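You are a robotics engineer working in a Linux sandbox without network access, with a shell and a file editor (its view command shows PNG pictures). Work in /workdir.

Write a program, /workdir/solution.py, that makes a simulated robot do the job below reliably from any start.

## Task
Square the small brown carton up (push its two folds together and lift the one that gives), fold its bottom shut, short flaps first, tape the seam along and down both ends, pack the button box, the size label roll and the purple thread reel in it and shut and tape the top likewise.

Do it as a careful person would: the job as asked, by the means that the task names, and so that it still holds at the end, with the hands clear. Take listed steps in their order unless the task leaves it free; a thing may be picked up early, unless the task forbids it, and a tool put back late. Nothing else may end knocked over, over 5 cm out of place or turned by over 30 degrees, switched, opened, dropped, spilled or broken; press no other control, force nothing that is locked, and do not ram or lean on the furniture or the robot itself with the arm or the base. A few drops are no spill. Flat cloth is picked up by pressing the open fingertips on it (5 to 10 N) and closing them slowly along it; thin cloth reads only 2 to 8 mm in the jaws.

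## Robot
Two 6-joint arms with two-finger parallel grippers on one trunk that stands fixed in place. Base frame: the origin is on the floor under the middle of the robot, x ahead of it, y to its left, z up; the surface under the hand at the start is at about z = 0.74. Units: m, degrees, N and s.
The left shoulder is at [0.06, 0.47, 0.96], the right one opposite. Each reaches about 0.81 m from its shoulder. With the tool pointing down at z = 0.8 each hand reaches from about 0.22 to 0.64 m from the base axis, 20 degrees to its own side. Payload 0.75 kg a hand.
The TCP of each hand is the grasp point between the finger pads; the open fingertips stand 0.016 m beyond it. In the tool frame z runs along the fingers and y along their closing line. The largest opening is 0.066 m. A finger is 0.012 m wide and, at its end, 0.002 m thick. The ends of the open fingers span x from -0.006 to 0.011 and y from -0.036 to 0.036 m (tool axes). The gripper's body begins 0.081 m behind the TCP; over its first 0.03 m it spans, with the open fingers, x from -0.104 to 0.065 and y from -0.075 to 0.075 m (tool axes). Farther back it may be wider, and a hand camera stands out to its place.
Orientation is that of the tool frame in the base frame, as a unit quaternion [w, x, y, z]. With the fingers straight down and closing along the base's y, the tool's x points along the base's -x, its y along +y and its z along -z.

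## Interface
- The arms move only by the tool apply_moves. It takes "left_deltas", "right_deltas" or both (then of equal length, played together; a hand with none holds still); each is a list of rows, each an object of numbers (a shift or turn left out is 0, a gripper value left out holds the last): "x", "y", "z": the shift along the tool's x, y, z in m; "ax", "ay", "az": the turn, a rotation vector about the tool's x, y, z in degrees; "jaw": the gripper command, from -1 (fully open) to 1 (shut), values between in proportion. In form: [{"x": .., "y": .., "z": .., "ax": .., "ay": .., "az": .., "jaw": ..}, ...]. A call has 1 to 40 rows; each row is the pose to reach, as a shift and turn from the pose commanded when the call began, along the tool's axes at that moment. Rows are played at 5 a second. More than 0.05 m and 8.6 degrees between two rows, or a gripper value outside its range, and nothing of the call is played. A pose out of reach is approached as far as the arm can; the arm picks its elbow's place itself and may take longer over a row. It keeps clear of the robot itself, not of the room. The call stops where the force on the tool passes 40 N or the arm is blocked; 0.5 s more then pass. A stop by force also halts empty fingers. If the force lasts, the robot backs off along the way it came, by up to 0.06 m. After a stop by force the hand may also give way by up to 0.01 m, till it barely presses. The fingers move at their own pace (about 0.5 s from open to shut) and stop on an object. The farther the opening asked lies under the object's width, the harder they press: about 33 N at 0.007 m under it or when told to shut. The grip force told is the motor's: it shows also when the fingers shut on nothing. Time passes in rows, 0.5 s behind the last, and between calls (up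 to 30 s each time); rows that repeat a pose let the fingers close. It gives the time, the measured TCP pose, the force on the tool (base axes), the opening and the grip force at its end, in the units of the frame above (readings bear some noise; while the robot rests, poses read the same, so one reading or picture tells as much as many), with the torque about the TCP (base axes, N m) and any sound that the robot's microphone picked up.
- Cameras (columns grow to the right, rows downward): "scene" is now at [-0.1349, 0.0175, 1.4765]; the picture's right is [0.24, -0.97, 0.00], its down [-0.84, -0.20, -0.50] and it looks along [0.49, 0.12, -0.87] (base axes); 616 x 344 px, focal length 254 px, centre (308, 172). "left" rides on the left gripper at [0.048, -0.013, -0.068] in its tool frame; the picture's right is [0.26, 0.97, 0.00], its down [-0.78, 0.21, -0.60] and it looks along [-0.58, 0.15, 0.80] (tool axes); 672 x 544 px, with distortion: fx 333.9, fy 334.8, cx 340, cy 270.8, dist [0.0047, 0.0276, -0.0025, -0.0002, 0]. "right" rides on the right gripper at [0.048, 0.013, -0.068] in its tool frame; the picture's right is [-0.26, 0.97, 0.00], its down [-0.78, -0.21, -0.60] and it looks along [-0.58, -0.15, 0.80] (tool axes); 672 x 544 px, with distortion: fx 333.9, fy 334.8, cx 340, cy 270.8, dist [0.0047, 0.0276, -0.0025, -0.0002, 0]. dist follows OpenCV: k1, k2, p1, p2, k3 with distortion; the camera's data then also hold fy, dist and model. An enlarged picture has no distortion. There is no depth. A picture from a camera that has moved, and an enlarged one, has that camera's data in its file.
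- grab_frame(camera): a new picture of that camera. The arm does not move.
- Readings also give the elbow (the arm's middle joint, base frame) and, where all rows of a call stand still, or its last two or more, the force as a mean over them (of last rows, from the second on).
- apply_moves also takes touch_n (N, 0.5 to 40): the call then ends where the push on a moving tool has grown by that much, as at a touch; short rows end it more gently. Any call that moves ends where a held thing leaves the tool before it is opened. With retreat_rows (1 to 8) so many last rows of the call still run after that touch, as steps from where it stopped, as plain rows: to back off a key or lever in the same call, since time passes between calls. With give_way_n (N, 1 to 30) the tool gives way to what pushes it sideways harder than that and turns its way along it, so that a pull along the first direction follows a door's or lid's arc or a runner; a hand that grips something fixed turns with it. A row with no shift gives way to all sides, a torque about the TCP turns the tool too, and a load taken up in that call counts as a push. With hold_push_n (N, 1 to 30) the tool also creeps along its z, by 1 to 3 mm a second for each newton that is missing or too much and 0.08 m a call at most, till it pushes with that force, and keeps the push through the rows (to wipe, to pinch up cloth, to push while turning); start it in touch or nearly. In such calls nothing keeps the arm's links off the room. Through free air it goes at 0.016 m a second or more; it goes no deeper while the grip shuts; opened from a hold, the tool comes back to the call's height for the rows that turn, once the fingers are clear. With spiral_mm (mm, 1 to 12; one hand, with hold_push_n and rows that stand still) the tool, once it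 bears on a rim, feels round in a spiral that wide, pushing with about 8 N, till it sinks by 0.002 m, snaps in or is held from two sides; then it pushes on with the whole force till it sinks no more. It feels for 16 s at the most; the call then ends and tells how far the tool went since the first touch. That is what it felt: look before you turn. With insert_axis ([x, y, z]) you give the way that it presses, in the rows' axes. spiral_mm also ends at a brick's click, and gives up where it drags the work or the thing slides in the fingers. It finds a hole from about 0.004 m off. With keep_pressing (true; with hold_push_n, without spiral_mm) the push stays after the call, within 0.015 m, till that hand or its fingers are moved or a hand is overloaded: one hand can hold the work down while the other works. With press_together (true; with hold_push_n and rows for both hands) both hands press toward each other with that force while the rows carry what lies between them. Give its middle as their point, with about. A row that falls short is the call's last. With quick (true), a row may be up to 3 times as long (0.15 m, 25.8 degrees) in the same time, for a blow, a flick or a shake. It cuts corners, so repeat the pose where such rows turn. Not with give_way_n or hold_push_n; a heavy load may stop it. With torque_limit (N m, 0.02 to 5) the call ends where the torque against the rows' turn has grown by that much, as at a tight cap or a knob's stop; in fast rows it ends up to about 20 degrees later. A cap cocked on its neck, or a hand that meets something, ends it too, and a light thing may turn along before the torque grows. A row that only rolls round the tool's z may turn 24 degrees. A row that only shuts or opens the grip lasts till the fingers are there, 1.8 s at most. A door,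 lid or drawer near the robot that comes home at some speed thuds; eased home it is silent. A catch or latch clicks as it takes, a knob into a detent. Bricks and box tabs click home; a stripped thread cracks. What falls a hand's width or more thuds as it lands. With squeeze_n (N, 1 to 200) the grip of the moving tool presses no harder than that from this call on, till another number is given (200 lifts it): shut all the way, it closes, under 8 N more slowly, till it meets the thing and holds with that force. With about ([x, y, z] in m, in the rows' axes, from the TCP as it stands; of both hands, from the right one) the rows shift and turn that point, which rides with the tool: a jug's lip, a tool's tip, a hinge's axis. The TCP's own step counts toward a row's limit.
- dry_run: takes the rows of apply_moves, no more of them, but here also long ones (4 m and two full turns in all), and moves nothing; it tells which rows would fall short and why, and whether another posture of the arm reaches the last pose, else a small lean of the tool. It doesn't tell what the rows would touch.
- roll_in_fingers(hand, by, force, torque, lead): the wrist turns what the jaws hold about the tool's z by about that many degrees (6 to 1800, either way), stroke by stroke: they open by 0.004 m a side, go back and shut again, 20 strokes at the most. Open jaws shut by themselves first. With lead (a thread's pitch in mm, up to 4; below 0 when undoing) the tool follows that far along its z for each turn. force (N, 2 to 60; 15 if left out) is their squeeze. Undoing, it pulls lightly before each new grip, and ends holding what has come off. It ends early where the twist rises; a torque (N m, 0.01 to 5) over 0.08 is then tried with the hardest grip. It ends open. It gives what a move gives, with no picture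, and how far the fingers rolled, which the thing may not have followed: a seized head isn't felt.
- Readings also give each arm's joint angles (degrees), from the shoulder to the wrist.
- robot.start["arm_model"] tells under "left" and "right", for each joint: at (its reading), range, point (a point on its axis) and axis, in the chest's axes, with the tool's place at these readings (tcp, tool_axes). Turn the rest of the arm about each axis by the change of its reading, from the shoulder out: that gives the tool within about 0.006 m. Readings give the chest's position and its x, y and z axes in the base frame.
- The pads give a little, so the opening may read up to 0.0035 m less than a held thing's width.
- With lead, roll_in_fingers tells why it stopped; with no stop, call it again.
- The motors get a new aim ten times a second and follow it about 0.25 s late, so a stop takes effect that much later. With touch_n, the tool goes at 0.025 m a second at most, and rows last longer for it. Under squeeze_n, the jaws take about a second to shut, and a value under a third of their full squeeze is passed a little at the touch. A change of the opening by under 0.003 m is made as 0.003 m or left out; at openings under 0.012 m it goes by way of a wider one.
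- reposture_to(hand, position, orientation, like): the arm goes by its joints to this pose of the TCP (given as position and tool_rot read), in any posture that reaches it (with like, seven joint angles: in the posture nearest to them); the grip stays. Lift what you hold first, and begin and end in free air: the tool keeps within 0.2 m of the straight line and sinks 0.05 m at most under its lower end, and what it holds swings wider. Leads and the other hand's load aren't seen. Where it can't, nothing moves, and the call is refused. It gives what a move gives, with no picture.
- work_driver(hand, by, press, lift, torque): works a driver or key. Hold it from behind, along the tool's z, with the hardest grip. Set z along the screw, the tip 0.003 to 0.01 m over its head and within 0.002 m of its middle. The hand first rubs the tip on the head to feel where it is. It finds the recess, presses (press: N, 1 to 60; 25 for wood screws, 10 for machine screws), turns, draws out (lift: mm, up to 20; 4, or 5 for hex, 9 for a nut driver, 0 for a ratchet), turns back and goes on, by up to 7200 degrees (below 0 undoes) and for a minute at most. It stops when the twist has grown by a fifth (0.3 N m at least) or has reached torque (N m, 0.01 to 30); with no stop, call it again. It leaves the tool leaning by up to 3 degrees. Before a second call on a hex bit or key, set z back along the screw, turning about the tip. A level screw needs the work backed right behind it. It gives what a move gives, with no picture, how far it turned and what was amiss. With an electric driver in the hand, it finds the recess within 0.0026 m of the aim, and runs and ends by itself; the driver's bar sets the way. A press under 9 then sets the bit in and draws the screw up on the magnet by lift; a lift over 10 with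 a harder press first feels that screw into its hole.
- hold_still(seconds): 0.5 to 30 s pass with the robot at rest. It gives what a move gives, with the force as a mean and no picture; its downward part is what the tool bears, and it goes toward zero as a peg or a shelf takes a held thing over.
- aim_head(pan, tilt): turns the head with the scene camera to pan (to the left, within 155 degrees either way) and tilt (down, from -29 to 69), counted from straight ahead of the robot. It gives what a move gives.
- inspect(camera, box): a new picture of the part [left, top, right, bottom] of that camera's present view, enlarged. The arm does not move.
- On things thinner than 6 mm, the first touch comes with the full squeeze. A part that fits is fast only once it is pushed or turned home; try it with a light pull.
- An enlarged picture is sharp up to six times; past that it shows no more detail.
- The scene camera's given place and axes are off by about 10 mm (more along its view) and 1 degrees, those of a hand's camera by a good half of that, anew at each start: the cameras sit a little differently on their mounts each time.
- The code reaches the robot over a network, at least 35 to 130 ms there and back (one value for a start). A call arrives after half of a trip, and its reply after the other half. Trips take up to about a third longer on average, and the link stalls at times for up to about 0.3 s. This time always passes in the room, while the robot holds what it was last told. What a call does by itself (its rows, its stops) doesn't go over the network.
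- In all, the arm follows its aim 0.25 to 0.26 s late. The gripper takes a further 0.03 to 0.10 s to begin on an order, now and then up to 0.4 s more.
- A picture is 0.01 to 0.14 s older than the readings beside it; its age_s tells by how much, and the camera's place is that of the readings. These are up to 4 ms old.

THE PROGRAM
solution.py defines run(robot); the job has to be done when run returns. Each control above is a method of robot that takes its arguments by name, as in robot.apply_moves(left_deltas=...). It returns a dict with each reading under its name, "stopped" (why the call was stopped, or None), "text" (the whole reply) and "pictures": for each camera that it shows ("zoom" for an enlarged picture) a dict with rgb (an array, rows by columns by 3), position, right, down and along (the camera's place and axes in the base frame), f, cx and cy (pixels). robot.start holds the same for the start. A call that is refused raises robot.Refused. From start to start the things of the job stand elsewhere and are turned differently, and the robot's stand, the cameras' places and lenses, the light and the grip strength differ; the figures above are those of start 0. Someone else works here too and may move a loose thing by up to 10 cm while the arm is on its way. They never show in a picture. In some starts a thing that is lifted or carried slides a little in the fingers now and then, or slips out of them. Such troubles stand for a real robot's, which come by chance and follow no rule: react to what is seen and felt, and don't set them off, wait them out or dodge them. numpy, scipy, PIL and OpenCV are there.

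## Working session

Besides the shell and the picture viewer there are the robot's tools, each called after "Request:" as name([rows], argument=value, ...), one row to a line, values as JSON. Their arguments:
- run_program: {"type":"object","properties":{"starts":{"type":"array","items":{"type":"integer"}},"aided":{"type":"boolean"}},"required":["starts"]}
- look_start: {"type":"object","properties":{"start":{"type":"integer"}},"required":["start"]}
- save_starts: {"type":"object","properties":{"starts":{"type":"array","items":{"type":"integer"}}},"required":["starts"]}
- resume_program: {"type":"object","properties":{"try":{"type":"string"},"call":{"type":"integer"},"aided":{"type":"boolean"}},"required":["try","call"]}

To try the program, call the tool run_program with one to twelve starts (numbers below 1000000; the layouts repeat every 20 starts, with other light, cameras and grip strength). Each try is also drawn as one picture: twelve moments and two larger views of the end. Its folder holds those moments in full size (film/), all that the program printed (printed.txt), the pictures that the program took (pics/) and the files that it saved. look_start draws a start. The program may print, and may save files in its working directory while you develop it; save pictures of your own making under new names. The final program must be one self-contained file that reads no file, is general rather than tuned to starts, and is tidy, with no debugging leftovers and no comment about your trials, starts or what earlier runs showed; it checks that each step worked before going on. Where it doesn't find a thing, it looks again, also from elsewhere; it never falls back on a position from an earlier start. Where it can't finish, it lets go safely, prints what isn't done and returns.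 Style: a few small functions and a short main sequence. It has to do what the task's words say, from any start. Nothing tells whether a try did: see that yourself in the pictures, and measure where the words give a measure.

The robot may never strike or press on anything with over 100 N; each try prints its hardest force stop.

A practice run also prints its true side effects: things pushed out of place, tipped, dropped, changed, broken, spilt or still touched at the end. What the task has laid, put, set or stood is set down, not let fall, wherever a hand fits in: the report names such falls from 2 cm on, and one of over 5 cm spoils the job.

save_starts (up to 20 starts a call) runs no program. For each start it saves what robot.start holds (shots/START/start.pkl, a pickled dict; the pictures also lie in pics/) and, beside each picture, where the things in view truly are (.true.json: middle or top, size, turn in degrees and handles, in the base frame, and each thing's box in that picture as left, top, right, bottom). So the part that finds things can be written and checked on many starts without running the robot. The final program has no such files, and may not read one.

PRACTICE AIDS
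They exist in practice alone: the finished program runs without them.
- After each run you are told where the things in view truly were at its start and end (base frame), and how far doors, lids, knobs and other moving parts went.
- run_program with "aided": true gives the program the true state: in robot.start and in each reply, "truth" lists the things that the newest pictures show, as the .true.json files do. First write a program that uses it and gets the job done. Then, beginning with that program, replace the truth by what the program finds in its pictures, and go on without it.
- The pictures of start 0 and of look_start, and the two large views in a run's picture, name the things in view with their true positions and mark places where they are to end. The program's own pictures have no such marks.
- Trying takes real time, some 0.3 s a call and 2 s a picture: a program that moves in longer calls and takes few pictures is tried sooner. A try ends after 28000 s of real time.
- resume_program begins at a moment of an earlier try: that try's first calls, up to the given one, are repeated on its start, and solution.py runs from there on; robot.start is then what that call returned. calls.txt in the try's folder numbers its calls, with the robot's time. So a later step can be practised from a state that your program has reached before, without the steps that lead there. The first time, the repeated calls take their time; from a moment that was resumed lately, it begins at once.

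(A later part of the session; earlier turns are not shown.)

```bash
cd /workdir && wc -l src/*.py && cat src/b_see.py
```

```text
  397 src/a_arm.py
  363 src/b_see.py
  147 src/c_cal.py
  275 src/d_square.py
  331 src/e_shut.py
  152 src/f_goods.py
   34 src/z_main.py
 1699 total

# ---------------------------------------------------------------- seeing

CARD_COLOUR = np.array([180.0, 143.0, 98.0])
LEAST_AGREEMENT = 0.45


class View:
    """A picture with its camera put right and its colours balanced on the carton's brown."""

    def __init__(self, picture, camera_error, colour_gain):
        self.picture = picture
        self.f, self.middle = picture['f'], np.array([picture['cx'], picture['cy']]) - 0.5
        self.place(camera_error)
        raw = cv2.GaussianBlur(np.asarray(picture['rgb'], np.float32), (0, 0), 1.0)
        self.rgb = raw * np.float32(colour_gain)
        self.hue, self.sat, self.val = cv2.split(cv2.cvtColor(self.rgb / 255, cv2.COLOR_RGB2HSV))
        self.tape = self.colour(15, 36, 0.62) & (self.val > 0.25)
        self.card = self.colour(18, 42, 0.33) & (self.val > 0.12)
        warm, glaring = self.rgb[..., 0] > np.maximum(0.9 * self.rgb[..., 1], 0.95 * self.rgb[..., 2]), raw[..., 0] > 235
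        self.white = (self.sat < 0.3) & (self.val > 0.5) & (warm | glaring)
        amber = self.colour(34, 62, 0.4) & (self.val > 0.4)
        self.masks = {'tape': self.tape, 'white': self.white, 'amber': amber, 'red': self.colour(-20, 13, 0.5),
                      'pale': self.white | self.colour(34, 70, 0.2), 'blue': self.colour(200, 240, 0.4),
                      'purple': self.colour(255, 325, 0.3)}
        self.table = self.colour(180, 240, 0.07) & (self.sat < 0.38) & (self.val > 0.2)
        self.robot = ~self.card & ((self.val < 0.14) | (self.val < 0.28) & (self.sat < 0.45) | (self.val < 0.42) & (self.sat < 0.12))

    def place(self, camera_error):
        self.origin = np.array(self.picture['position']) + camera_error[:3]
        self.axes = Rotation.from_rotvec(camera_error[3:]).apply([self.picture[k] for k in ('right', 'down', 'along')])

    def colour(self, low_hue, high_hue, least_saturation):
        return ((self.hue - low_hue) % 360 < high_hue - low_hue) & (self.sat > least_saturation)

    def project(self, points):
        local = (points - self.origin) @ self.axes.T
        return self.middle + self.f * local[..., :2] / local[..., 2:]

    def holds(self, points):
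        """Whether all the points lie within the picture."""
        return bool((np.abs(self.project(points) / self.val.shape[::-1] - 0.5) < 0.5).all())

    def ground(self, pixels, z):
        """The points at a height that these pixels show."""
        rays = (np.asarray(pixels) - self.middle) / self.f @ self.axes[:2] + self.axes[2]
        return self.origin + rays * (z - self.origin[2]) / rays[..., 2:]

    def outline(self, solids):
        """The mask of the pixels that some convex solids, given by their corners, cover."""
        mask = np.zeros(self.val.shape, np.uint8)
        for corners in solids:
            cv2.fillConvexPoly(mask, cv2.convexHull((16 * self.project(corners)).astype(np.int32)), 1, cv2.LINE_8, 4)
        return mask

    def hide(self, solid):
        """Counts what lies within a solid's outline as part of the robot."""
        hidden = self.outline([solid]) > 0
        self.robot, self.white = self.robot | hidden, self.white & ~hidden

    def votes(self, mask):
        """1 for a pixel of the mask, 0 where the robot may hide it, else -1."""
        return np.where(mask, 1, np.where(self.robot, 0, -1)).astype(np.float32)

    def support(self, solids, votes):
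        mask = self.outline(solids)
        return cv2.mean(votes, mask)[0] * cv2.countNonZero(mask)

    def share(self, solids, mask):
        """The part of the solids' outline that the mask fills, of all that the robot does not hide."""
        shown = (self.outline(solids) > 0) & (mask | ~self.robot)
        return float((mask & shown).sum() / max(1, shown.sum()))

    def blobs(self, mask, least_area, z):
        """The patches of a mask that are no smaller than an area in m2, as points at a height, the largest first."""
        count, labels, stats, _ = cv2.connectedComponentsWithStats(cv2.medianBlur(mask.astype(np.uint8), 3))
        areas = stats[:, cv2.CC_STAT_AREA] * ((self.origin[2] - z) / self.axes[2, 2] / self.f) ** 2
        return [self.ground(np.argwhere(labels == k)[:, ::-1], z) for k in np.argsort(-areas) if k and areas[k] > least_area]


def climb(score, start, steps, rounds=5):
    """The parameters of the nearest peak of a score, by a pattern search with shrinking steps."""
    x, steps = np.array(start, float), np.array(steps, float)
    best = score(x)
    for _ in range(rounds):
        for _ in range(25):
            before = x
            for change in (*np.diag(steps), *np.diag(-steps), None):
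                trial = 2 * x - before if change is None else x + change
                value = score(trial)
                if value > best:
                    x, best = trial, value
            if x is before:
                break
        steps /= 2
    return x


def slide(score, start, steps):
    """Like climb, for a score whose peak is a slanting ridge."""
    x = np.zeros(len(start))
    for size in (1, 0.5, -0.3):
        simplex = x + size * np.vstack([0 * x, np.eye(len(x))])
        x = minimize(lambda k: -score(start + k * steps), x, method='Nelder-Mead',
                     options={'initial_simplex': simplex, 'xatol': 0.03, 'fatol': np.inf}).x
    return start + x * steps


def placed(solids, x, y, yaw=0.0):
    turn = rot(Z, yaw).T
    return [corners @ turn + [x, y, TABLE] for corners in solids]


def long_axis(points):
    """The yaw of the longer side of the least rectangle round some points."""
    _, (a, b), angle = cv2.minAreaRect(np.float32(points[:, :2] * 1000))
    return angle if a > b else angle + 90

# the carton, hinge to hinge
LENGTH, WIDTH, HEIGHT, FLAP, BOARD = 0.19, 0.129, 0.096, 0.066, 0.0035
EDGE = HEIGHT / 2 + FLAP
RIM_ON_FLAPS, RIM_ON_BOTTOM = TABLE + FLAP + HEIGHT, TABLE + BOARD + HEIGHT
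# the walls spring back till the short flaps stop them
WALL_ANGLE = {RIM_ON_FLAPS: 87.5, RIM_ON_BOTTOM: 92.5}


def lying_carton(opening=2.0, tilt=0.0):
    """The carton's boards as it lies: x from its left fold, opened by an angle and tilted about that fold."""
    front, side = (size * np.array([cos(a), 0, sin(a)]) for size, a in ((LENGTH, tilt), (WIDTH, tilt + opening)))
    solids = []
    for start, along, upper in ((0 * X, front, -1), (front, side, -1), (0 * X, side, 1), (side, front, 1)):
        axes = np.array([unit(along), Y, upper * np.cross(unit(along), Y)])
        reach = EDGE if along is front else EDGE - 0.004
        for inset, half in ((0, HEIGHT / 2), (0.003, reach)):
            solids.append(start + BOARD * Z + cuboid((inset, norm(along) - inset), (-half, half), (0, BOARD)) @ axes)
    return solids


@dataclass
class Flat:
    """The lying carton: the middle of its left fold, the yaw toward its right fold, and how far it is opened and tilted."""
    fold: np.ndarray
    yaw: float
    opening: float = 2.0
    tilt: float = 0.0

    @property
    def axes(self):
        return heading(self.yaw), heading(self.yaw + 90)

    def point(self, along, across=0.0, up=0.0):
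        return self.fold + rot(Z, self.yaw) @ [along, across, up]

    def solids(self):
        return placed(lying_carton(self.opening, self.tilt), *self.fold[:2], self.yaw)


def fit_flat(view, guess, lifted=False):
    def model(k):
        return Flat(at_height(k, TABLE), *k[2:])

    votes = view.votes(view.card & ~view.tape)
    start, steps = [*guess.fold[:2], guess.yaw, guess.opening, guess.tilt], [0.008, 0.008, 2, 4, 2]
    size = 5 if lifted else 3
    return model(climb(lambda k: view.support(model(k).solids(), votes), start[:size], steps[:size]))


def find_flat(view):
    """The flat carton in a picture, or None."""
    for points in view.blobs(view.card & ~view.tape, 0.02, TABLE + 0.008):
        yaw = wrap(long_axis(points) + 90, 180) - 90
        flat = fit_flat(view, Flat(points.mean(0) - (LENGTH + WIDTH) / 2 * heading(yaw), yaw))
        if view.share(flat.solids(), view.card) > 0.9:
            return flat
    return None


@dataclass
class Box:
    """The standing carton: its middle on the table, the yaw of its seam, the angle between its walls,
    the height of its rim, and how far its upper flaps are folded in (the right or near one first)."""
    middle: np.ndarray
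    yaw: float
    angle: float = 90.0
    rim: float = RIM_ON_FLAPS
    long_flaps: tuple = (0.0, 0.0)
    short_flaps: tuple = (0.0, 0.0)

    @property
    def axes(self):
        return heading(self.yaw), heading(self.yaw + 90)

    def point(self, along, across=0.0, above_rim=0.0):
        return at_height(self.middle, self.rim) + rot(Z, self.yaw) @ [along, across, above_rim]

    def with_flap(self, kind, side, fold):
        return replace(self, **{kind: tuple(fold if k == side else old for k, old in zip((-1, 1), getattr(self, kind)))})

    def corner(self, along, across, outset=BOARD / 2):
        """The top corner on the side that two signs give."""
        return self.point(along * LENGTH / 2, across * (BOARD / 2 + outset)) + across * WIDTH / 2 * heading(self.yaw + self.angle) \
            + along * outset * heading(self.yaw + self.angle - 90)

    def wall(self, along, across):
        """The middle of the flap hinge on the side that one sign gives, and the direction into the carton there."""
        if along:
            return self.point(along * LENGTH / 2, 0, -0.004), -along * heading(self.yaw + self.angle - 90)
        return self.point(0, across * BOARD / 2) + across * WIDTH / 2 * heading(self.yaw + self.angle), -across * self.axes[1]

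    def solids(self):
        corners = [self.corner(*signs, 0) for signs in product((-1, 1), repeat=2)]
        solids = [np.array(corners + [at_height(c, TABLE) for c in corners])]
        for side, long, short in zip((-1, 1), self.long_flaps, self.short_flaps):
            for ends, inward, fold, drop in (([self.corner(k, side, 0) for k in (-1, 1)], self.yaw + 90, long, 0),
                                             ([self.corner(side, k, 0) for k in (-1, 1)], self.yaw + self.angle - 90, short, 0.004)):
                hinge = np.array(ends) + 0.004 * unit(ends[1] - ends[0]) * [[1], [-1]] - drop * Z
                solids.append(np.vstack([hinge, hinge + FLAP * (cos(fold) * Z - sin(fold) * side * heading(inward))]))
        return solids


def box_votes(view):
    """Votes for the standing carton; they count little next to white, for the leaflet's pictures are of the same brown."""
    near_white = cv2.distanceTransform(np.uint8(~view.white), cv2.DIST_L2, 3) < 0.025 * view.f
    return view.votes(view.card) * np.where(near_white & view.card, 0.3, 1).astype(np.float32) - view.white


def fit_box(view, votes, guess, free=None):
    """Fits the carton's place and yaw and, if named as free, its 'angle' or its 'long_flaps'."""
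    def model(k):
        more = {'angle': k[-1], 'long_flaps': tuple(k[3:])}
        return replace(guess, middle=at_height(k, TABLE), yaw=k[2], **({free: more[free]} if free else {}))

    start = np.hstack([guess.middle[:2], guess.yaw, getattr(guess, free) if free else []])
    return model(slide(lambda k: view.support(model(k).solids(), votes), start, np.array([0.012, 0.012, 5, 8, 8])[:len(start)]))


FINGERS = np.vstack([cuboid((-0.004, 0.004), (-0.001, 0.001), (0,)), cuboid((-0.021, 0.021), (-0.014, 0.014), (-0.04,))])


def find_fingertip(view, p, R, within):
    """The pixel of the shut fingertips that are expected at a pose, or None."""
    scale = view.f / ((p - view.origin) @ view.axes[2])
    size, pad = int(0.022 * scale), int(within * scale)
    expected = view.project(p)
    x, y = np.round(expected).astype(int)
    if not (size <= x < view.val.shape[1] - size and size <= y < view.val.shape[0] - size):
        return None
    wedge = view.outline([p + FINGERS @ R.T])[y - size:y + size + 1, x - size:x + size + 1] > 0
    disc = np.hypot(*np.mgrid[-size:size + 1, -size:size + 1]) <= size
    template = np.float32(disc * np.where(wedge, 1, -1) / disc.sum())
    dark = np.pad(np.float32(2 * np.clip((0.42 - view.val) / 0.16, 0, 1) * (view.sat < 0.45) - 1), pad)
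    match = cv2.matchTemplate(dark[y - size:y + size + 2 * pad + 1, x - size:x + size + 2 * pad + 1], template, cv2.TM_CCORR)
    _, best, _, place = cv2.minMaxLoc(match)
    return expected + place - pad if best > 0.75 else None


@dataclass
class Thing:
    """A loose thing: its size and parts (each with its colour and the colour that it covers) in its usual posture
    and in those that it may fall into; its place on the carton's floor; and how it was last seen."""
    name: str
    postures: list
    slot: tuple = None
    middle: np.ndarray = None
    yaw: float = 0.0
    posture: int = 0

    @property
    def size(self):
        return self.postures[self.posture][0]

    @property
    def parts(self):
        return self.postures[self.posture][1]

    @property
    def round(self):
        return self.size[0] == self.size[1]

    def point(self, along=0.0, across=0.0, up=0.0):
        return self.middle + rot(Z, self.yaw) @ [along, across, up]

    def gap(self, points):
        """How near some points come to it."""
        x, y, z = np.abs((points - self.middle) @ rot(Z, self.yaw)).T
        beside = np.hypot(x, y) - self.size[0] / 2 if self.round else np.maximum(x - self.size[0] / 2, y - self.size[1] / 2)
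        return np.maximum(beside, z - self.size[2]).min()


def reel():
    parts = [(cylinder(0.0205, (0.004, 0.056)), 'purple', None), (cylinder(0.022, (0.055, 0.058)), 'pale', 'purple')]
    lying = [(cylinder(0.0205, (-0.025, 0.025))[:, ::-1] + 0.022 * Z, 'purple', None)]
    return Thing('the thread reel', [((0.044, 0.044, 0.058), parts), ((0.058, 0.044, 0.03), lying)], (0.017, -0.031))


def label_roll():
    parts = [(cylinder(0.0115, (0.03,)), 'amber', 'white'), (cylinder(0.025, (0, 0.03)), 'white', None)]
    return Thing('the label roll', [((0.05, 0.05, 0.03), parts)], (0.034, 0.031))


def button_box():
    parts = [(cuboid((-0.0375, 0.0375), (-0.024, 0.024), (0, 0.032)), 'blue', None),
             (cuboid((-0.031, 0.031), (-0.018, 0.018), (0.032,)), 'white', 'blue')]
    return Thing('the button box', [((0.075, 0.048, 0.032), parts)], (-0.036, 0.02))


def tape_gun():
    parts = [(cuboid((-0.06, 0.067), (-0.009, 0.009), (0.013, 0.045)), 'red', None),
             (cylinder(0.0505, (0.004, 0.054), 0.128, 0.0275), 'tape', None),
             (cylinder(0.036, (0.053,), 0.128, 0.0275), 'red', 'tape')]
    handle, tape_roll = ((solid - [0, 0, 0.029]) @ (rot(Y, -21) @ rot(X, -90)).T + 0.031 * Z for solid, _, _ in parts[:2])
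    on_edge = [(tape_roll, 'tape', 'red'), (handle, 'red', None)]
    plate_up = [(cuboid((-0.06, 0.01), (-0.009, 0.009), (0.008, 0.038)), 'red', None),
                (cylinder(0.0115, (0.003, 0.025), 0.2345, 0.031), 'tape', None),
                (cuboid((0.105, 0.165), (-0.075, -0.062), (0.008, 0.056)), 'tape', None)]
    return Thing('the tape gun', [((0.12, 0.022, 0.047), parts), ((0.12, 0.036, 0.15), on_edge), ((0.12, 0.022, 0.06), plate_up)])


def stands_out(view, solids):
    """Whether something lies wholly in the picture and on the carton's bench, not on a leaflet or another bench."""
    inside = view.outline(solids)
    around = cv2.dilate(inside, np.ones((13, 13))) > inside
    return view.holds(np.vstack(solids)) and view.table[around].mean() > 0.1 and view.white[around].mean() < 0.65


def fit_parts(view, parts):
    """How well a picture shows a thing's parts where it shows them best, and the x, y and yaw there."""
    def score(k):
        return sum(view.support([solid], vote) for solid, vote in zip(placed(solids, *k), votes))

    def agreement(k):
        masks = [view.outline([solid]) > 0 for solid in placed(solids, *k)]
        covered = sum((mask for mask, part in zip(masks, parts) if part[2]), 0 * masks[0]) > 0
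        shown = [mask if under else mask & ~covered for mask, (_, _, under) in zip(masks, parts)]
        return min((mask & view.masks[part[1]]).sum() / max(1, mask.sum()) for mask, part in zip(shown, parts))

    votes = [view.votes(view.masks[colour]) - (view.votes(view.masks[under]) if under else 0) for _, colour, under in parts]
    solids = [solid for solid, _, _ in parts]
    first, fits = solids[0].mean(0), []
    for points in view.blobs(view.masks[parts[0][1]], 1.2e-4, TABLE + first[2])[:12]:
        for yaw in wrap(long_axis(points), 180) + np.arange(0, 360, 90):
            fits.append(climb(score, [*(points.mean(0) - rot(Z, yaw) @ first)[:2], yaw], [0.005, 0.005, 4]))
    return max(((agreement(k), *k) for k in fits if stands_out(view, placed(solids, *k))), default=(0, 0, 0, 0))


def find_thing(view, thing):
    """Notes where and in which posture a picture shows the thing; tells whether it shows it at all."""
    fits = [fit_parts(view, parts) for _, parts in thing.postures]
    posture = int(np.argmax([max(0.55, fits[0][0] + 0.15)] + [fit[0] for fit in fits[1:]]))
    agreement, x, y, yaw = fits[posture]
    if agreement > LEAST_AGREEMENT:
        thing.middle, thing.yaw, thing.posture = np.array([x, y, TABLE]), yaw, posture
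    return agreement > LEAST_AGREEMENT


def leaflet_front(view, carton):
    """The x of the foot of the leaflet that stands behind the carton's middle, or else a safe guess."""
    for points in view.blobs(cv2.morphologyEx(np.uint8(view.white), cv2.MORPH_OPEN, np.ones((4, 4))), 0.01, TABLE):
        bands = np.round(points[:, 1] / 0.02)
        front = float(np.percentile([points[bands == k, 0].min() for k in np.unique(bands)], 25))
        if front > carton[0] + 0.08 and abs(points[:, 1].mean() - carton[1]) < 0.25:
            return front
    return carton[0] + 0.17
```

```bash
cd /workdir && cat src/e_shut.py && cat t/flip.py && cat dev/x5.py
```

```text
# ---------------------------------------------------------------- folding

def bending_path(hinge, inward, upright, lean, fold):
    """The hand first leans over with the pinched flap, then opens and presses it on with the outer fingertip."""
    axis = np.cross(Z, inward)
    # fold, lean, jaw and how far below the flap the hand aims
    keys = [(0, 0, 0, 0.002), (lean, lean, 0, 0.01), (lean + 4, lean, 0.008, 0.01), (lean + 17, lean - 6, 0.04, 0.009), (fold, 0, 0.04, 0.005)]
    stages = np.vstack([np.linspace(a, b, count + 1)[1:] for a, b, count in zip(keys, keys[1:], (11, 1, 4, 10))])
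    return [(hinge + rot(axis, a) @ (0.043 * Z - 0.0015 * inward) - load * Z + rot(axis, b) @ inward * jaw / 2, rot(axis, b) @ upright, jaw)
            for a, b, jaw, load in stages]


def bend_flap(rig, hinge, inward, lean, fold):
    arm = rig.right
    upright = max((frame(-Z, k * inward) for k in (1, -1)), key=lambda R: arm.margin(bending_path(hinge, inward, R, 25, fold)))
    path = max((bending_path(hinge, inward, upright, lean - less, fold) for less in (0, 3, 6, 9)), key=lambda way: min(0, arm.margin(way)))
    rig.travel({arm: (hinge + 0.1 * Z, upright, 0.045)})
    arm.move(hinge + 0.043 * Z, step=0.012)
    rig.settle(arm)
    arm.grip(SHUT)
    arm.follow(path, step=0.01, turn=6)


def crease(rig, hinge, inward):
    """Straddles the wall and its bent flap and squeezes them together; tells whether the flap stayed under the finger."""
    arm, astride = rig.right, hinge + 0.011 * inward
    arm.move(astride + 0.045 * Z, jaw=OPEN)
    rig.settle(arm)
    arm.move(astride - 0.027 * Z, step=0.008)
    arm.move(astride - 0.034 * Z, jaw=0.052, step=0.002)
    rig.settle(arm)
    arm.grip(0.03)
    creased = arm.reading('width') < 0.038
    rig.wait(30 if creased else 0.5)
    arm.grip(0.05 if creased else OPEN)
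    arm.shift(0.07 * Z, step=0.004)
    return creased


def fold_short_flap(rig, side):
    """Bends a short flap in and creases it against its wall; tells whether it stays down."""
    arm, box = rig.right, see_box(rig)
    hinge, inward = box.wall(side, 0)
    hinge = hinge + 0.015 * box.axes[1]
    bend_flap(rig, hinge, inward, 58, 115)
    arm.shift(0.06 * Z, step=0.008)
    creased = any(crease(rig, hinge - back * inward, inward) for back in (0, 0.005, 0.009))
    rig.carton = box.with_flap('short_flaps', side, 90 if creased else 60)
    rig.park(arm, clear=box.rim + FLAP + 0.03)
    return creased


def fold_short_flaps(rig):
    set_in_place(rig)
    for side in (-1, 1):
        if not any(fold_short_flap(rig, side) for _ in range(3)):
            raise Failed('a short flap would not stay folded')


def fold_long_flap(rig, arm, first):
    """Lays the shut fingers' underside on the edge of the long flap on the arm's side and leads that edge down."""
    box, load = rig.carton, 0.028 if arm is rig.left else 0.015
    hinge, inward = box.wall(0, arm.side)

    def pose(fold, below):
        R = aim(box.yaw + 33 - 90 * arm.side, np.interp(fold, [35, 85], [10, 45]))
        return hinge + FLAP * (cos(fold) * Z + sin(fold) * inward) - R @ [0.0105, 0, -0.017] - below * Z, R, SHUT

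    rig.travel({arm: pose(first, -0.04 - FLAP * (1 - cos(first)))})
    arm.move(*pose(first, -0.01), step=0.01)
    rig.settle(arm)
    arm.follow([pose(first + 2, 0.004), pose(first + 8, 0.6 * load)], step=0.004)
    arm.follow([pose(fold, load) for fold in np.linspace(first + 16, 90, 12)], step=0.004)
    rig.wait(20)
    arm.follow([pose(80, 0), pose(55, -0.01), pose(55, -0.05)], step=0.006)
    rig.carton = box.with_flap('long_flaps', arm.side, 55)
    rig.park(arm, clear=0)


def fold_long_flaps(rig):
    set_in_place(rig)
    for _ in range(6):
        standing = [(arm, fold) for arm, fold in zip((rig.right, rig.left), see_box(rig, 'long_flaps').long_flaps) if fold < 34]
        if not standing:
            return
        arm, fold = standing[0]
        fold_long_flap(rig, arm, max(0, fold))
    raise Failed('the long flaps did not stay folded')


# ---------------------------------------------------------------- taping

# the gun lies on its side: x from the handle toward the roller, z along the roller
GUN_GRIP = np.array([0.0583, 0, 0.0107]), frame(sin(40) * X - cos(40) * Z, -Y)
ROLLER = np.array([0.2345, -0.031, 0.029])
GUN_TAPE = [np.vstack([cylinder(0.0125, (0.005, 0.053), *ROLLER[:2]), cuboid((0.1717,), (0.053,), (0.005, 0.053))]),
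            cylinder(0.0505, (0.005, 0.053), 0.128, 0.028)]
ON_EDGE = 1
GUN_HULL = np.vstack([*GUN_TAPE, cuboid((-0.06,), (-0.011, 0.011), (0.011, 0.047))])


def in_hand(points, grip):
    """Points of the gun in the tool's frame."""
    return (points - grip[0]) @ grip[1]


def gun_pose(box, grip, along, above_rim, pitch, across=0.0, skew=0.0):
    """The hand's pose that puts the gun's roller at a place on the seam's line, with the gun pitched down."""
    u, v = heading(box.yaw + skew), heading(box.yaw + skew + 90)
    nose = cos(pitch) * u - sin(pitch) * Z
    R = np.column_stack([nose, np.cross(-v, nose), -v]) @ grip[1]
    return box.point(along, across, above_rim) - R @ in_hand(ROLLER, grip), R


def gun_aloft(rig):
    """The pose by way of which the gun is carried to the carton and back."""
    y = min(rig.gun.middle[1], rig.carton.middle[1] - 0.38)
    return gun_pose(Box(np.array([0.45, y, TABLE]), SEAM_YAW), GUN_GRIP, 0, 0.05, 65)


def gun_lying(rig, gun, grip=GUN_GRIP):
    """The hand's way from above down to the lying gun, rolled a little where the wrist would be at its limit."""
    p = gun.point(*grip[0])
    ways = [[(p + up * Z, rot(Z, gun.yaw) @ rot(X, roll) @ rot(Y, -raised) @ GUN_GRIP[1]) for up, raised in ((0.075, 10), (0.045, 4), (0, 0))]
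            for roll in (0, 4, -4)]
    return max(ways, key=lambda way: min(0, rig.right.margin(way)))


def see_grip(rig):
    """Notes how the gun sits in the hand, seen against the bare table beside the carton; tells whether it is fit to work with."""
    def grip(k):
        return GUN_GRIP[0] + k[0] * X, rot(Y, k[1]) @ GUN_GRIP[1]

    def solids(k):
        return [p + in_hand(points, grip(k)) @ R.T for points in GUN_TAPE]

    arm, (p, R) = rig.right, gun_pose(rig.carton, GUN_GRIP, 0.12, 0.87 - rig.carton.rim, 85, across=-0.17)
    height = max(arm.p[2], gun_aloft(rig)[0][2])
    arm.follow([(at_height(arm.p, height),), (at_height(p, height), R), (p,)])
    view, (p, R) = rig.look(arm.where(in_hand(ROLLER, GUN_GRIP)) + 0.03 * Z, 0.25), arm.measured()
    votes = view.votes(view.card | view.masks['red'])
    fits = [climb(lambda k: view.support(solids(k), votes), [0, turn], [0.004, 1.5]) for turn in (-3, -12, 6)]
    slid, turned = max(fits, key=lambda k: view.support(solids(k), votes))
    rig.grip = grip((slid, turned))
    return abs(slid) < 0.02 and -24 < turned < 6


def take_gun(rig):
    """Picks the gun up and sees how it sits; tells whether it is fit to work with."""
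    arm, (above, near, lying) = rig.right, gun_lying(rig, rig.gun)
    rig.travel({arm: (*above, OPEN)})
    arm.move(*near, step=0.012)
    rig.settle(arm)
    if has_moved(rig, rig.gun) or not arm.move(*lying, step=0.005):
        raise Dropped('the tape gun is not where it was')
    rig.gun_home = rig.gun_home or replace(rig.gun)
    arm.take(0.016)
    arm.hull = np.vstack([HAND_HULL, in_hand(GUN_HULL, GUN_GRIP)])
    arm.follow([near, above], step=0.01)
    rig.travel({arm: gun_aloft(rig)})
    return see_grip(rig)


def put_gun_back(rig):
    see_grip(rig)
    arm, (above, near, lying) = rig.right, gun_lying(rig, rig.gun_home, rig.grip)
    arm.move(*gun_aloft(rig))
    rig.travel({arm: above})
    rig.settle(arm)
    arm.follow([near, lying], step=0.005)
    arm.grip(OPEN)
    arm.follow([near, above], step=0.015)
    rig.park(arm, clear=0)


def handle_grasps(gun):
    """Poses on the handle from above, in the frame of the gun's place on the table."""
    along, up = ((0.035, 0.014), (0.035, 0.03), (0.015, 0.01))[gun.posture]
    return [(np.array([along + 0.0005 * lean, 0, up]), frame(sin(lean) * X - cos(lean) * Z, flip * Y))
            for flip, lean in product((1, -1), (0, 20, 40, -15))]


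def sliding_paths(gun, home):
    """The ways to slide the gun home, or at least half way."""
    turn = wrap(home.yaw - gun.yaw)
    stages = [replace(gun, middle=gun.point(0.09) + k * (home.point(0.09) - gun.point(0.09)) - 0.09 * heading(gun.yaw + k * turn),
                      yaw=gun.yaw + k * turn) for k in np.linspace(0, 1, 13)]
    return [[(stage.point(*p), rot(Z, stage.yaw) @ R) for stage in stages[:count]] for p, R in handle_grasps(gun) for count in (13, 7)]


def righting_paths(gun):
    """The ways to roll the gun a quarter turn: from its wrong side on to its edge, or from there on to its right side."""
    stages = [(0, 0, 0), (-0.02, 0.006, 55)] if gun.posture == ON_EDGE else [(0, 0, 0), (0.01, 0.055, 45), (0.04, 0.085, 88)]
    return [[(gun.point(*p + [0, aside, up]), rot(Z, gun.yaw) @ rot(X, roll) @ R) for aside, up, roll in stages] for p, R in handle_grasps(gun)]


def tidy_gun(rig):
    """Finds the gun; if it has fallen, slides it back to where it was first found and rolls it on to its right side."""
    arm, gun, home = rig.right, rig.gun, rig.gun_home
    for _ in range(8):
        locate(rig, gun)
        astray = home and max(norm(gun.point(0.09) - home.point(0.09)) / 0.025, abs(wrap(gun.yaw - home.yaw)) / 12) > 1 + gun.posture
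        if not astray and not gun.posture:
            return
        path = max(sliding_paths(gun, home) if astray else righting_paths(gun), key=lambda way: min(5, arm.margin(way)) + len(way) / 3)
        rig.travel({arm: (path[0][0] + 0.09 * Z, path[0][1], OPEN)})
        rig.settle(arm)
        arm.lower(path[0][0])
        arm.grip(SHUT)
        arm.follow([(p + 0.004 * Z, R) for p, R in path] + path[-1:], step=0.012, turn=4)
        arm.grip(OPEN)
        arm.shift(-0.06 * arm.R[:, 2], step=0.012)
        rig.park(arm)


def hold_down(rig, along, across, above, R, jaw):
    """Brings the left fingertips in from the side and presses; tells whether the top is shut under them."""
    arm, box = rig.left, rig.carton
    rig.travel({arm: (box.point(along, 0.11, 0.07), R, jaw)})
    arm.move(box.point(along, 0.075, above))
    rig.settle(arm, within=0.003)
    arm.move(box.point(along, across, above), step=0.012)
    arm.move(box.point(along, across, -0.029), step=0.004)
    miss = arm.where() - box.point(along, across)
    return miss[2] < 0.02 and abs(miss @ box.axes[1]) < 0.016


def hold_shut(rig):
    """Presses the long flaps down with the open left hand, one finger on each."""
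    for across in (-0.003, 0.004, -0.01):
        box = see_box(rig, 'long_flaps')
        if hold_down(rig, -0.05, across, 0.07, aim(box.yaw - 28, 52), OPEN):
            rig.carton = replace(box, long_flaps=(90, 90))
            return True
        let_up(rig)
    return False


def let_up(rig):
    arm = rig.left
    arm.move(at_height(arm.p, max(arm.where()[2], rig.carton.rim) + 0.022), step=0.005)
    arm.follow([(arm.p + 0.09 * rig.carton.axes[1] + up * Z,) for up in (0, 0.04)])


def roll(rig, *places, step=0.004):
    """Leads the gun's roller through places on the seam's line; gives where it ends up: along, across and above it."""
    box = replace(rig.carton, middle=rig.carton.point(0, rig.aside))
    rig.right.follow([gun_pose(box, rig.grip, *place) for place in places], step=step, turn=2.5)
    return (rig.right.where(in_hand(ROLLER, rig.grip)) - box.point(0)) @ rot(Z, box.yaw)


def tape_far_end(rig):
    """Rolls up the far wall, harder each time, till the tape is heard to come off the roll, and over the edge."""
    for load in (0.023, 0.027, 0.031):
        square = 0.006, see_box(rig).angle - 91.5
        roll(rig, (0.135, 0.05, 90, -0.15), (0.135, 0.05, 101), (0.13, -0.055, 101, *square), step=0.015)
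        rig.settle(rig.right, point=in_hand(ROLLER, rig.grip))
        rig.heard, pressed = '', 0.088
        for above in (-0.055, -0.049, -0.045, -0.03, -0.008):
            pressed = max(0.088, roll(rig, (pressed, above, 101, *square))[0]) - load
        if rig.heard.count('rip') > 1 and rig.heard.endswith('rip'):
            roll(rig, (0.084, 0.01, 97), (0.084, 0.029, 97), (0.072, 0.029, 97))
            return True
        roll(rig, (0.135, -0.008, 97), (0.135, 0.05, 97), (0.135, 0.05, 90, -0.17), step=0.012)
    return False


def tape_top(rig):
    """Rolls along the seam; half way, the left hand changes over from before the roller to behind it."""
    rig.heard = ''
    _, drift, height = roll(rig, (0.072, -0.002, 97, -0.005))
    across, pressed = -0.002 - 0.8 * drift, height - 0.016
    roll(rig, (0.068, pressed, 97, across), (-0.005, pressed, 97, across))
    let_up(rig)
    roll(rig, (-0.02, pressed, 80, across))
    hold_down(rig, 0.05, 0.01, 0.025, aim(rig.carton.yaw - 65, 26), SHUT)
    roll(rig, (-0.1, pressed, 85, across), (-0.115, 0.005, 85, 0.006))
    return 'snap' not in rig.heard


def tape_near_end(rig):
    """Turns the gun round the edge, rolls down the near wall, harder till the tape is heard, and pulls away till it parts."""
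    slant, pressed, load = (39, 0.011), -0.078, 0.024
    lag = roll(rig, (-0.122, 0.008, 70, 0.011), (-0.132, 0.008, *slant))[0] + 0.132
    roll(rig, *[(-0.132 - max(0, lag), above, *slant) for above in (0.008, -0.018)])
    rig.heard = ''
    for above in (-0.017, -0.018, -0.021, -0.028, -0.037, -0.048):
        pressed = min(-0.08, roll(rig, (pressed, above, *slant))[0]) + load
        load = min(0.031, load + 0.003 * ('rip' not in rig.heard))
    roll(rig, (-0.135, -0.048, 45), (-0.15, 0, 60), (-0.15, 0.06, 65), step=0.008)


def tape_seam(rig, aside):
    """Holds the flaps down and lays one strip; tells whether the tape was heard to run all the way."""
    rig.aside = aside
    if not hold_shut(rig):
        return False
    ran = tape_far_end(rig) and tape_top(rig)
    if ran:
        tape_near_end(rig)
    else:
        rig.right.shift(0.08 * Z, step=0.008)
    let_up(rig)
    rig.park(rig.left, clear=0)
    return ran


def tape_shows(rig):
    """Whether the tape is seen to lie all along the seam and down the near wall."""
    box = see_box(rig)
    view, across = rig.look(box.point(0, 0, -0.03), 0.22), (-0.01, 0.01)
    patches = [cuboid((along, along + 0.02), across, (0,)) for along in np.arange(-0.08, 0.07, 0.02)]
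    patches += [cuboid((-LENGTH / 2 - BOARD,), across, (-depth, -depth - 0.012)) for depth in (0.008, 0.02)]
    return min(view.share([np.array([box.point(*corner) for corner in patch])], view.tape) for patch in patches) > 0.6


def tape(rig):
    """Tapes the seam, anew and a little to one side where the strip falls short."""
    sides = cycle((0, 0.008, -0.007))
    for _ in range(8):
        tidy_gun(rig)
        bring_back(rig)
        ran = False
        with rig.attempt():
            ran = take_gun(rig) and tape_seam(rig, next(sides))
            put_gun_back(rig)
        if ran and tape_shows(rig):
            return
    raise Failed('the tape would not hold')
import sys; sys.path.insert(0,'/workdir')
from lib import *
import os
m=module(); ims=[]
for pre,a in (('099_start113',316),('099_start133',646),('094_start24',None),('099_start112',40)):
    run='/workdir/runs/'+pre; R=reads(run); T=open(run+'/trace.txt').read().split('\n')
    looks=[int(l.split()[0][1:]) for l in T if ' look' in l]
    files=sorted(glob.glob(run+'/pics/*_zoom.png'), key=lambda f:int(os.path.basename(f).split('_')[0]))[-len(looks):]
    L=[(n,f) for n,f in zip(looks,files) if n>a][:3] if a else list(zip(looks,files))[-4:-1]
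    for k,(n,f) in enumerate(L):
        r=R[n]; view=m.View(load(f), r[3], r[4]); g=m.tape_gun()
        fits=[m.fit_parts(view,p) for _,p in g.postures]; t=r[1]['red tape gun']
        print(pre,n,' | '.join('%.2f (%d %d) %d'%(q[0],q[1]*1000,q[2]*1000,q[3]) for q in fits),'true',t['handles'][0],t['yaw'])
        if k!=1 and len(ims)<4: ims.append(draw(view,m.placed([s for s,_,_ in g.postures[2][1]],*fits[2][1:])))
grid(ims,2)
def fresh(rig):
    old = rig.gun_home or rig.gun
    rig.gun = replace(tape_gun(), middle=old.middle, yaw=old.yaw); rig.gun_home = replace(rig.gun)
    rig.left.adopt(); rig.right.adopt()
    tidy_gun(rig)
    log('posture', rig.gun.posture)
def run(robot): run_steps(robot, [None] * RESUME[0] + [fresh] + [tape] * (RESUME[0] == 8))
```

```bash
cd /workdir && cat src/c_cal.py src/z_main.py && ls runs | tail -15 && cat lib.py && ls runs/100_start113 runs/100_start113/pics
```

```text
# ---------------------------------------------------------------- calibration

# fingertip position, yaw and pitch of the left hand, then of the right one
CALIBRATION_POSES = [((0.35, 0.08, 0.89), -90, 12, (0.33, -0.31, 0.89), 90, 12),
                     ((0.39, -0.03, 0.89), -90, 25, (0.37, -0.32, 0.88), 62, 25),
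                     ((0.33, -0.05, 0.84), -90, 45, (0.43, -0.18, 0.84), 90, 40),
                     ((0.40, 0.00, 0.84), -120, 55, (0.30, -0.15, 0.83), 120, 55),
                     ((0.42, 0.07, 0.85), -120, 60, (0.39, -0.14, 0.83), 145, 55),
                     ((0.27, 0.07, 0.90), -120, 55, (0.37, -0.31, 0.90), 150, 70),
                     ((0.27, 0.06, 0.94), -150, 12, (0.26, -0.24, 0.97), 150, 55),
                     ((0.43, 0.22, 0.86), -70, 50, (0.47, -0.43, 0.87), 60, 50),
                     ((0.38, 0.34, 0.88), -80, 55, (0.42, -0.58, 0.86), 65, 55)]
CAMERA_SPREAD = [0.013, 0.01, 0.013, 0.018, 0.018, 0.018]
JOINT_SPREAD = [1.5, 0.8, 1.0, 4.0, 1.5]
PANS = (-15, -35, 10)


def survey(rig):
    """Parks the arms, balances the colours and finds the flat carton, turning the head if need be."""
    rig.park(rig.left, rig.right)
    for pan in PANS:
        view = rig.overview(pan)
        for points in view.blobs(view.colour(20, 44, 0.28) & (view.val > 0.3), 0.03, TABLE)[:3]:
            columns, rows = np.round(view.project(points)).astype(int).T
            rig.colour_gain = CARD_COLOUR / np.median(view.rgb[rows, columns], axis=0)
            rig.carton = find_flat(View(view.picture, rig.camera_error, rig.colour_gain))
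            if rig.carton:
                return
        rig.colour_gain = np.ones(3)
    raise Failed('the carton was not found')


def fold_pixels(view, flat):
    """The pixels of the flat carton's two folds; their true distance tells how far off the camera is."""
    solids, votes = lying_carton(), view.votes(view.card & ~view.tape)
    x, y, yaw, stretch, _ = climb(lambda k: view.support(placed([s * [k[3], k[4], 1] for s in solids], *k[:3]), votes),
                                  [*flat.fold[:2], flat.yaw, 1, 1], [0.004, 0.004, 1, 0.012, 0.012])
    return view.project(np.array([x, y, TABLE + 0.007]) + np.outer([0, stretch * (LENGTH + WIDTH)], heading(yaw)))


def fit_calibration(rig, shots, within, ruler):
    """Fits the camera's error and the joint offsets to the fingertips that lie near where they are expected."""
    def apply(k):
        rig.camera_error, rig.left.offsets[:5], rig.right.offsets[:5] = k[:6], k[6:11], k[11:]
        for view in [ruler[0]] + [shot[0] for shot in shots]:
            view.place(rig.camera_error)

    def misses(k):
        apply(k * spread)
        tips = [(view.project(arm.forward(q + arm.error(q))[0]) - pixel) / view.f / 0.0015 for view, arm, q, pixel in seen]
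        length = norm(np.diff(ruler[0].ground(ruler[1], TABLE + 0.007), axis=0))
        return np.concatenate([*tips, [(length - LENGTH - WIDTH) / 0.0015]])

    def softened(k):
        miss = misses(k)
        return np.concatenate([np.sign(miss) * np.sqrt(4 * np.log1p(miss ** 2 / 4)), k])

    spread = np.array(CAMERA_SPREAD + 2 * JOINT_SPREAD)
    seen = [(view, arm, q, find_fingertip(view, *arm.forward(q + arm.error(q)), within)) for view, arm, q in shots]
    seen = [shot for shot in seen if shot[3] is not None]
    rough = least_squares(lambda k: np.concatenate([misses(k) / 3, k]), np.zeros(16), loss='soft_l1').x
    miss = misses(least_squares(softened, rough).x)[:-1].reshape(-1, 2)
    return [arm for (_, arm, _, _), m in zip(seen, miss) if norm(m) < 3]


def calibrate(rig):
    """Shows the fingertips to the camera in several postures, so that hands and pictures agree."""
    view = rig.look(rig.carton.point(0.16), 0.28)
    ruler, shots = (view, fold_pixels(view, fit_flat(view, rig.carton))), []
    for nudge in (0 * Y, 0.03 * X - 0.04 * Y):
        for poses in CALIBRATION_POSES:
            goals = {arm: (nudge + p, aim(yaw, pitch), SHUT) for arm, (p, yaw, pitch) in ((rig.left, poses[:3]), (rig.right, poses[3:]))}
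            rig.travel(goals)
            shots += [(rig.look(arm.p, 0.24), arm, arm.read_joints()) for arm in goals]
        rig.park(rig.left, rig.right, clear=0)
        fit_calibration(rig, shots, 0.06, ruler)
        agreed = fit_calibration(rig, shots, 0.012, ruler)
        if min(agreed.count(rig.left), agreed.count(rig.right)) >= 6:
            return
    raise Failed('the camera does not show the fingertips')


def locate(rig, thing):
    """Finds a thing where it was last seen, or else anywhere on the table, turning the head if need be."""
    last = thing.middle
    if last is not None and find_thing(rig.look(last, 0.3), thing):
        if norm(thing.middle - last) > 0.04:
            find_thing(rig.look(thing.middle, 0.3), thing)
        return
    for pan in PANS:
        if find_thing(rig.overview(pan), thing):
            find_thing(rig.look(thing.middle, 0.3), thing)
            rig.turn_head(PANS[0])
            return
    raise Failed(f'{thing.name} was not found')


def has_moved(rig, thing):
    """A last look at a thing, past the hand that is about to take it."""
    agreement, x, y, _ = fit_parts(rig.look(thing.middle, 0.3), thing.parts)
    return agreement > LEAST_AGREEMENT and norm(thing.middle[:2] - [x, y]) > 0.012


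def see_flat(rig):
    """The flat carton as it lies now."""
    flat = find_flat(rig.look(rig.carton.point(0.16), 0.3)) or find_flat(rig.overview(PANS[0]))
    if not flat:
        raise Failed('the carton was lost from sight')
    rig.carton = flat
    return flat


def see_lifted(rig, flat):
    """The lying carton, which may be opened or tilted."""
    view = rig.look(flat.point(0.16, 0, 0.05), 0.3)
    votes = view.votes(view.card & ~view.tape)
    fits = [fit_flat(view, replace(flat, opening=opening, tilt=tilt), lifted=True) for opening, tilt in ((48, 0), (22, 0), (2, 15))]
    return max(fits, key=lambda fit: view.support(fit.solids(), votes))


def see_box(rig, free=None):
    """The standing carton as it is now; it is sought farther round if it is not where it was."""
    for reach, half_width in ((0.03, 0.36), (0.12, 0.5)):
        old, view = rig.carton, rig.look(rig.carton.point(0, 0, -0.03), half_width)
        view.hide(rig.right.where() + cuboid(*[(-0.04, 0.04)] * 3))
        votes, shifts = box_votes(view), np.arange(-reach, reach + 0.01, 0.03)

        def support(box):
            return view.support(box.solids(), votes)

        guesses = [max((replace(old, middle=old.middle + [x, y, 0], yaw=old.yaw + turn) for x, y in product(shifts, shifts)), key=support)
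                   for turn in (0, -15, 15, -35, 35)]
        box = max((fit_box(view, votes, guess, free) for guess in guesses), key=support)
        if view.share(box.solids(), view.card) > 0.85:
            rig.carton = box
            return box
    raise Failed('the carton was lost from sight')


def find_everything(rig):
    view = rig.overview(PANS[0])
    rig.back = leaflet_front(view, see_flat(rig).point(0.16))
    rig.gun, rig.goods = tape_gun(), [button_box(), reel(), label_roll()]
    for thing in [rig.gun] + rig.goods:
        find_thing(view, thing)
        locate(rig, thing)


# ---------------------------------------------------------------- the job

def shutting(end):
    return [(f'fold the short {end} flaps', fold_short_flaps), (f'fold the long {end} flaps', fold_long_flaps),
            (f'tape the {end}', tape), ('leave the tape gun in its place', tidy_gun)]


STEPS = [('find the carton', survey), ('calibrate the camera', calibrate), ('find the gun and the goods', find_everything),
         ('make room', make_room), ('open the carton', open_and_stand), ('square it up', square_up), *shutting('bottom'),
         ('turn the carton over', turn_over), ('pack the goods', pack), *shutting('top')]


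def let_go(rig):
    """Lowers whatever is still carried till it stands, opens the hands and takes them away."""
    for arm in (rig.right, rig.left):
        with suppress(Failed, rig.robot.Refused):
            if arm.carrying:
                arm.lower(at_height(arm.p, TABLE + 0.01))
            arm.grip(OPEN)
            rig.park(arm)


def run(robot):
    rig = Rig(robot)
    for done, (_, step) in enumerate(STEPS):
        try:
            step(rig)
        except (Failed, robot.Refused) as trouble:
            print(f'Stopped, as {trouble}. Not done:', '; '.join(name for name, _ in STEPS[done:]))
            let_go(rig)
            return
    print('The carton is packed and taped.')
098_start108
098_start109
098_start110
098_start113
099_start107
099_start111
099_start112
099_start113
099_start114
099_start115
099_start117
099_start132
099_start133
099_start134
100_start113
"""offline helpers: loads src/*.py as one module"""
import glob, json, pickle, numpy as np, cv2, types, sys
def source(extra=()):
    return '\n'.join(open(f).read() for f in sorted(glob.glob('/workdir/src/*.py')) + list(extra))
def module(extra=()):
    m = types.ModuleType('sol'); sys.modules['sol'] = m
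    open('/tmp/sol_cat.py', 'w').write(source(extra))
    exec(compile(source(extra), '/tmp/sol_cat.py', 'exec'), m.__dict__); return m
def load(f):
    p = json.load(open(f.replace('.png', '.json'))); p['rgb'] = cv2.imread(f)[:, :, ::-1].copy(); return p
def reads(run):
    f = open(run + '/reads.pkl', 'rb'); L = {}
    while True:
        try: x = pickle.load(f)
        except EOFError: return L
        L[x[0]] = x[1:]
def draw(view, solids, colour=(0, 255, 0), im=None):
    im = np.ascontiguousarray(np.asarray(view.picture['rgb'])[:, :, ::-1]) if im is None else im
    for s in solids: cv2.polylines(im, [cv2.convexHull((16 * view.project(s)).astype(np.int32))], True, colour, 1, cv2.LINE_AA, 4)
    return im
def grid(ims, cols, scale=1.0, out='/tmp/m.png'):
    ims = [cv2.resize(i, None, fx=scale, fy=scale, interpolation=cv2.INTER_AREA) for i in ims]
    h = max(i.shape[0] for i in ims); w = max(i.shape[1] for i in ims)
    W = np.zeros((h * ((len(ims) + cols - 1) // cols), w * cols, 3), np.uint8)
    for k, i in enumerate(ims): W[k // cols * h:k // cols * h + i.shape[0], k % cols * w:k % cols * w + i.shape[1]] = i
    cv2.imwrite(out, W)
np.set_printoptions(suppress=True, linewidth=200, precision=4)
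runs/100_start113:
calls.txt
ck.txt
film
film.png
log.txt
pics
printed.txt
reads.pkl
solution.py
trace.txt

runs/100_start113/pics:
364_zoom.json
364_zoom.png
366_scene.json
366_scene.png
367_zoom.json
367_zoom.png
368_zoom.json
368_zoom.png
370_scene.json
370_scene.png
382_zoom.json
382_zoom.png
384_scene.json
384_scene.png
385_zoom.json
385_zoom.png
387_scene.json
387_scene.png
388_zoom.json
388_zoom.png
390_scene.json
390_scene.png
391_zoom.json
391_zoom.png
```

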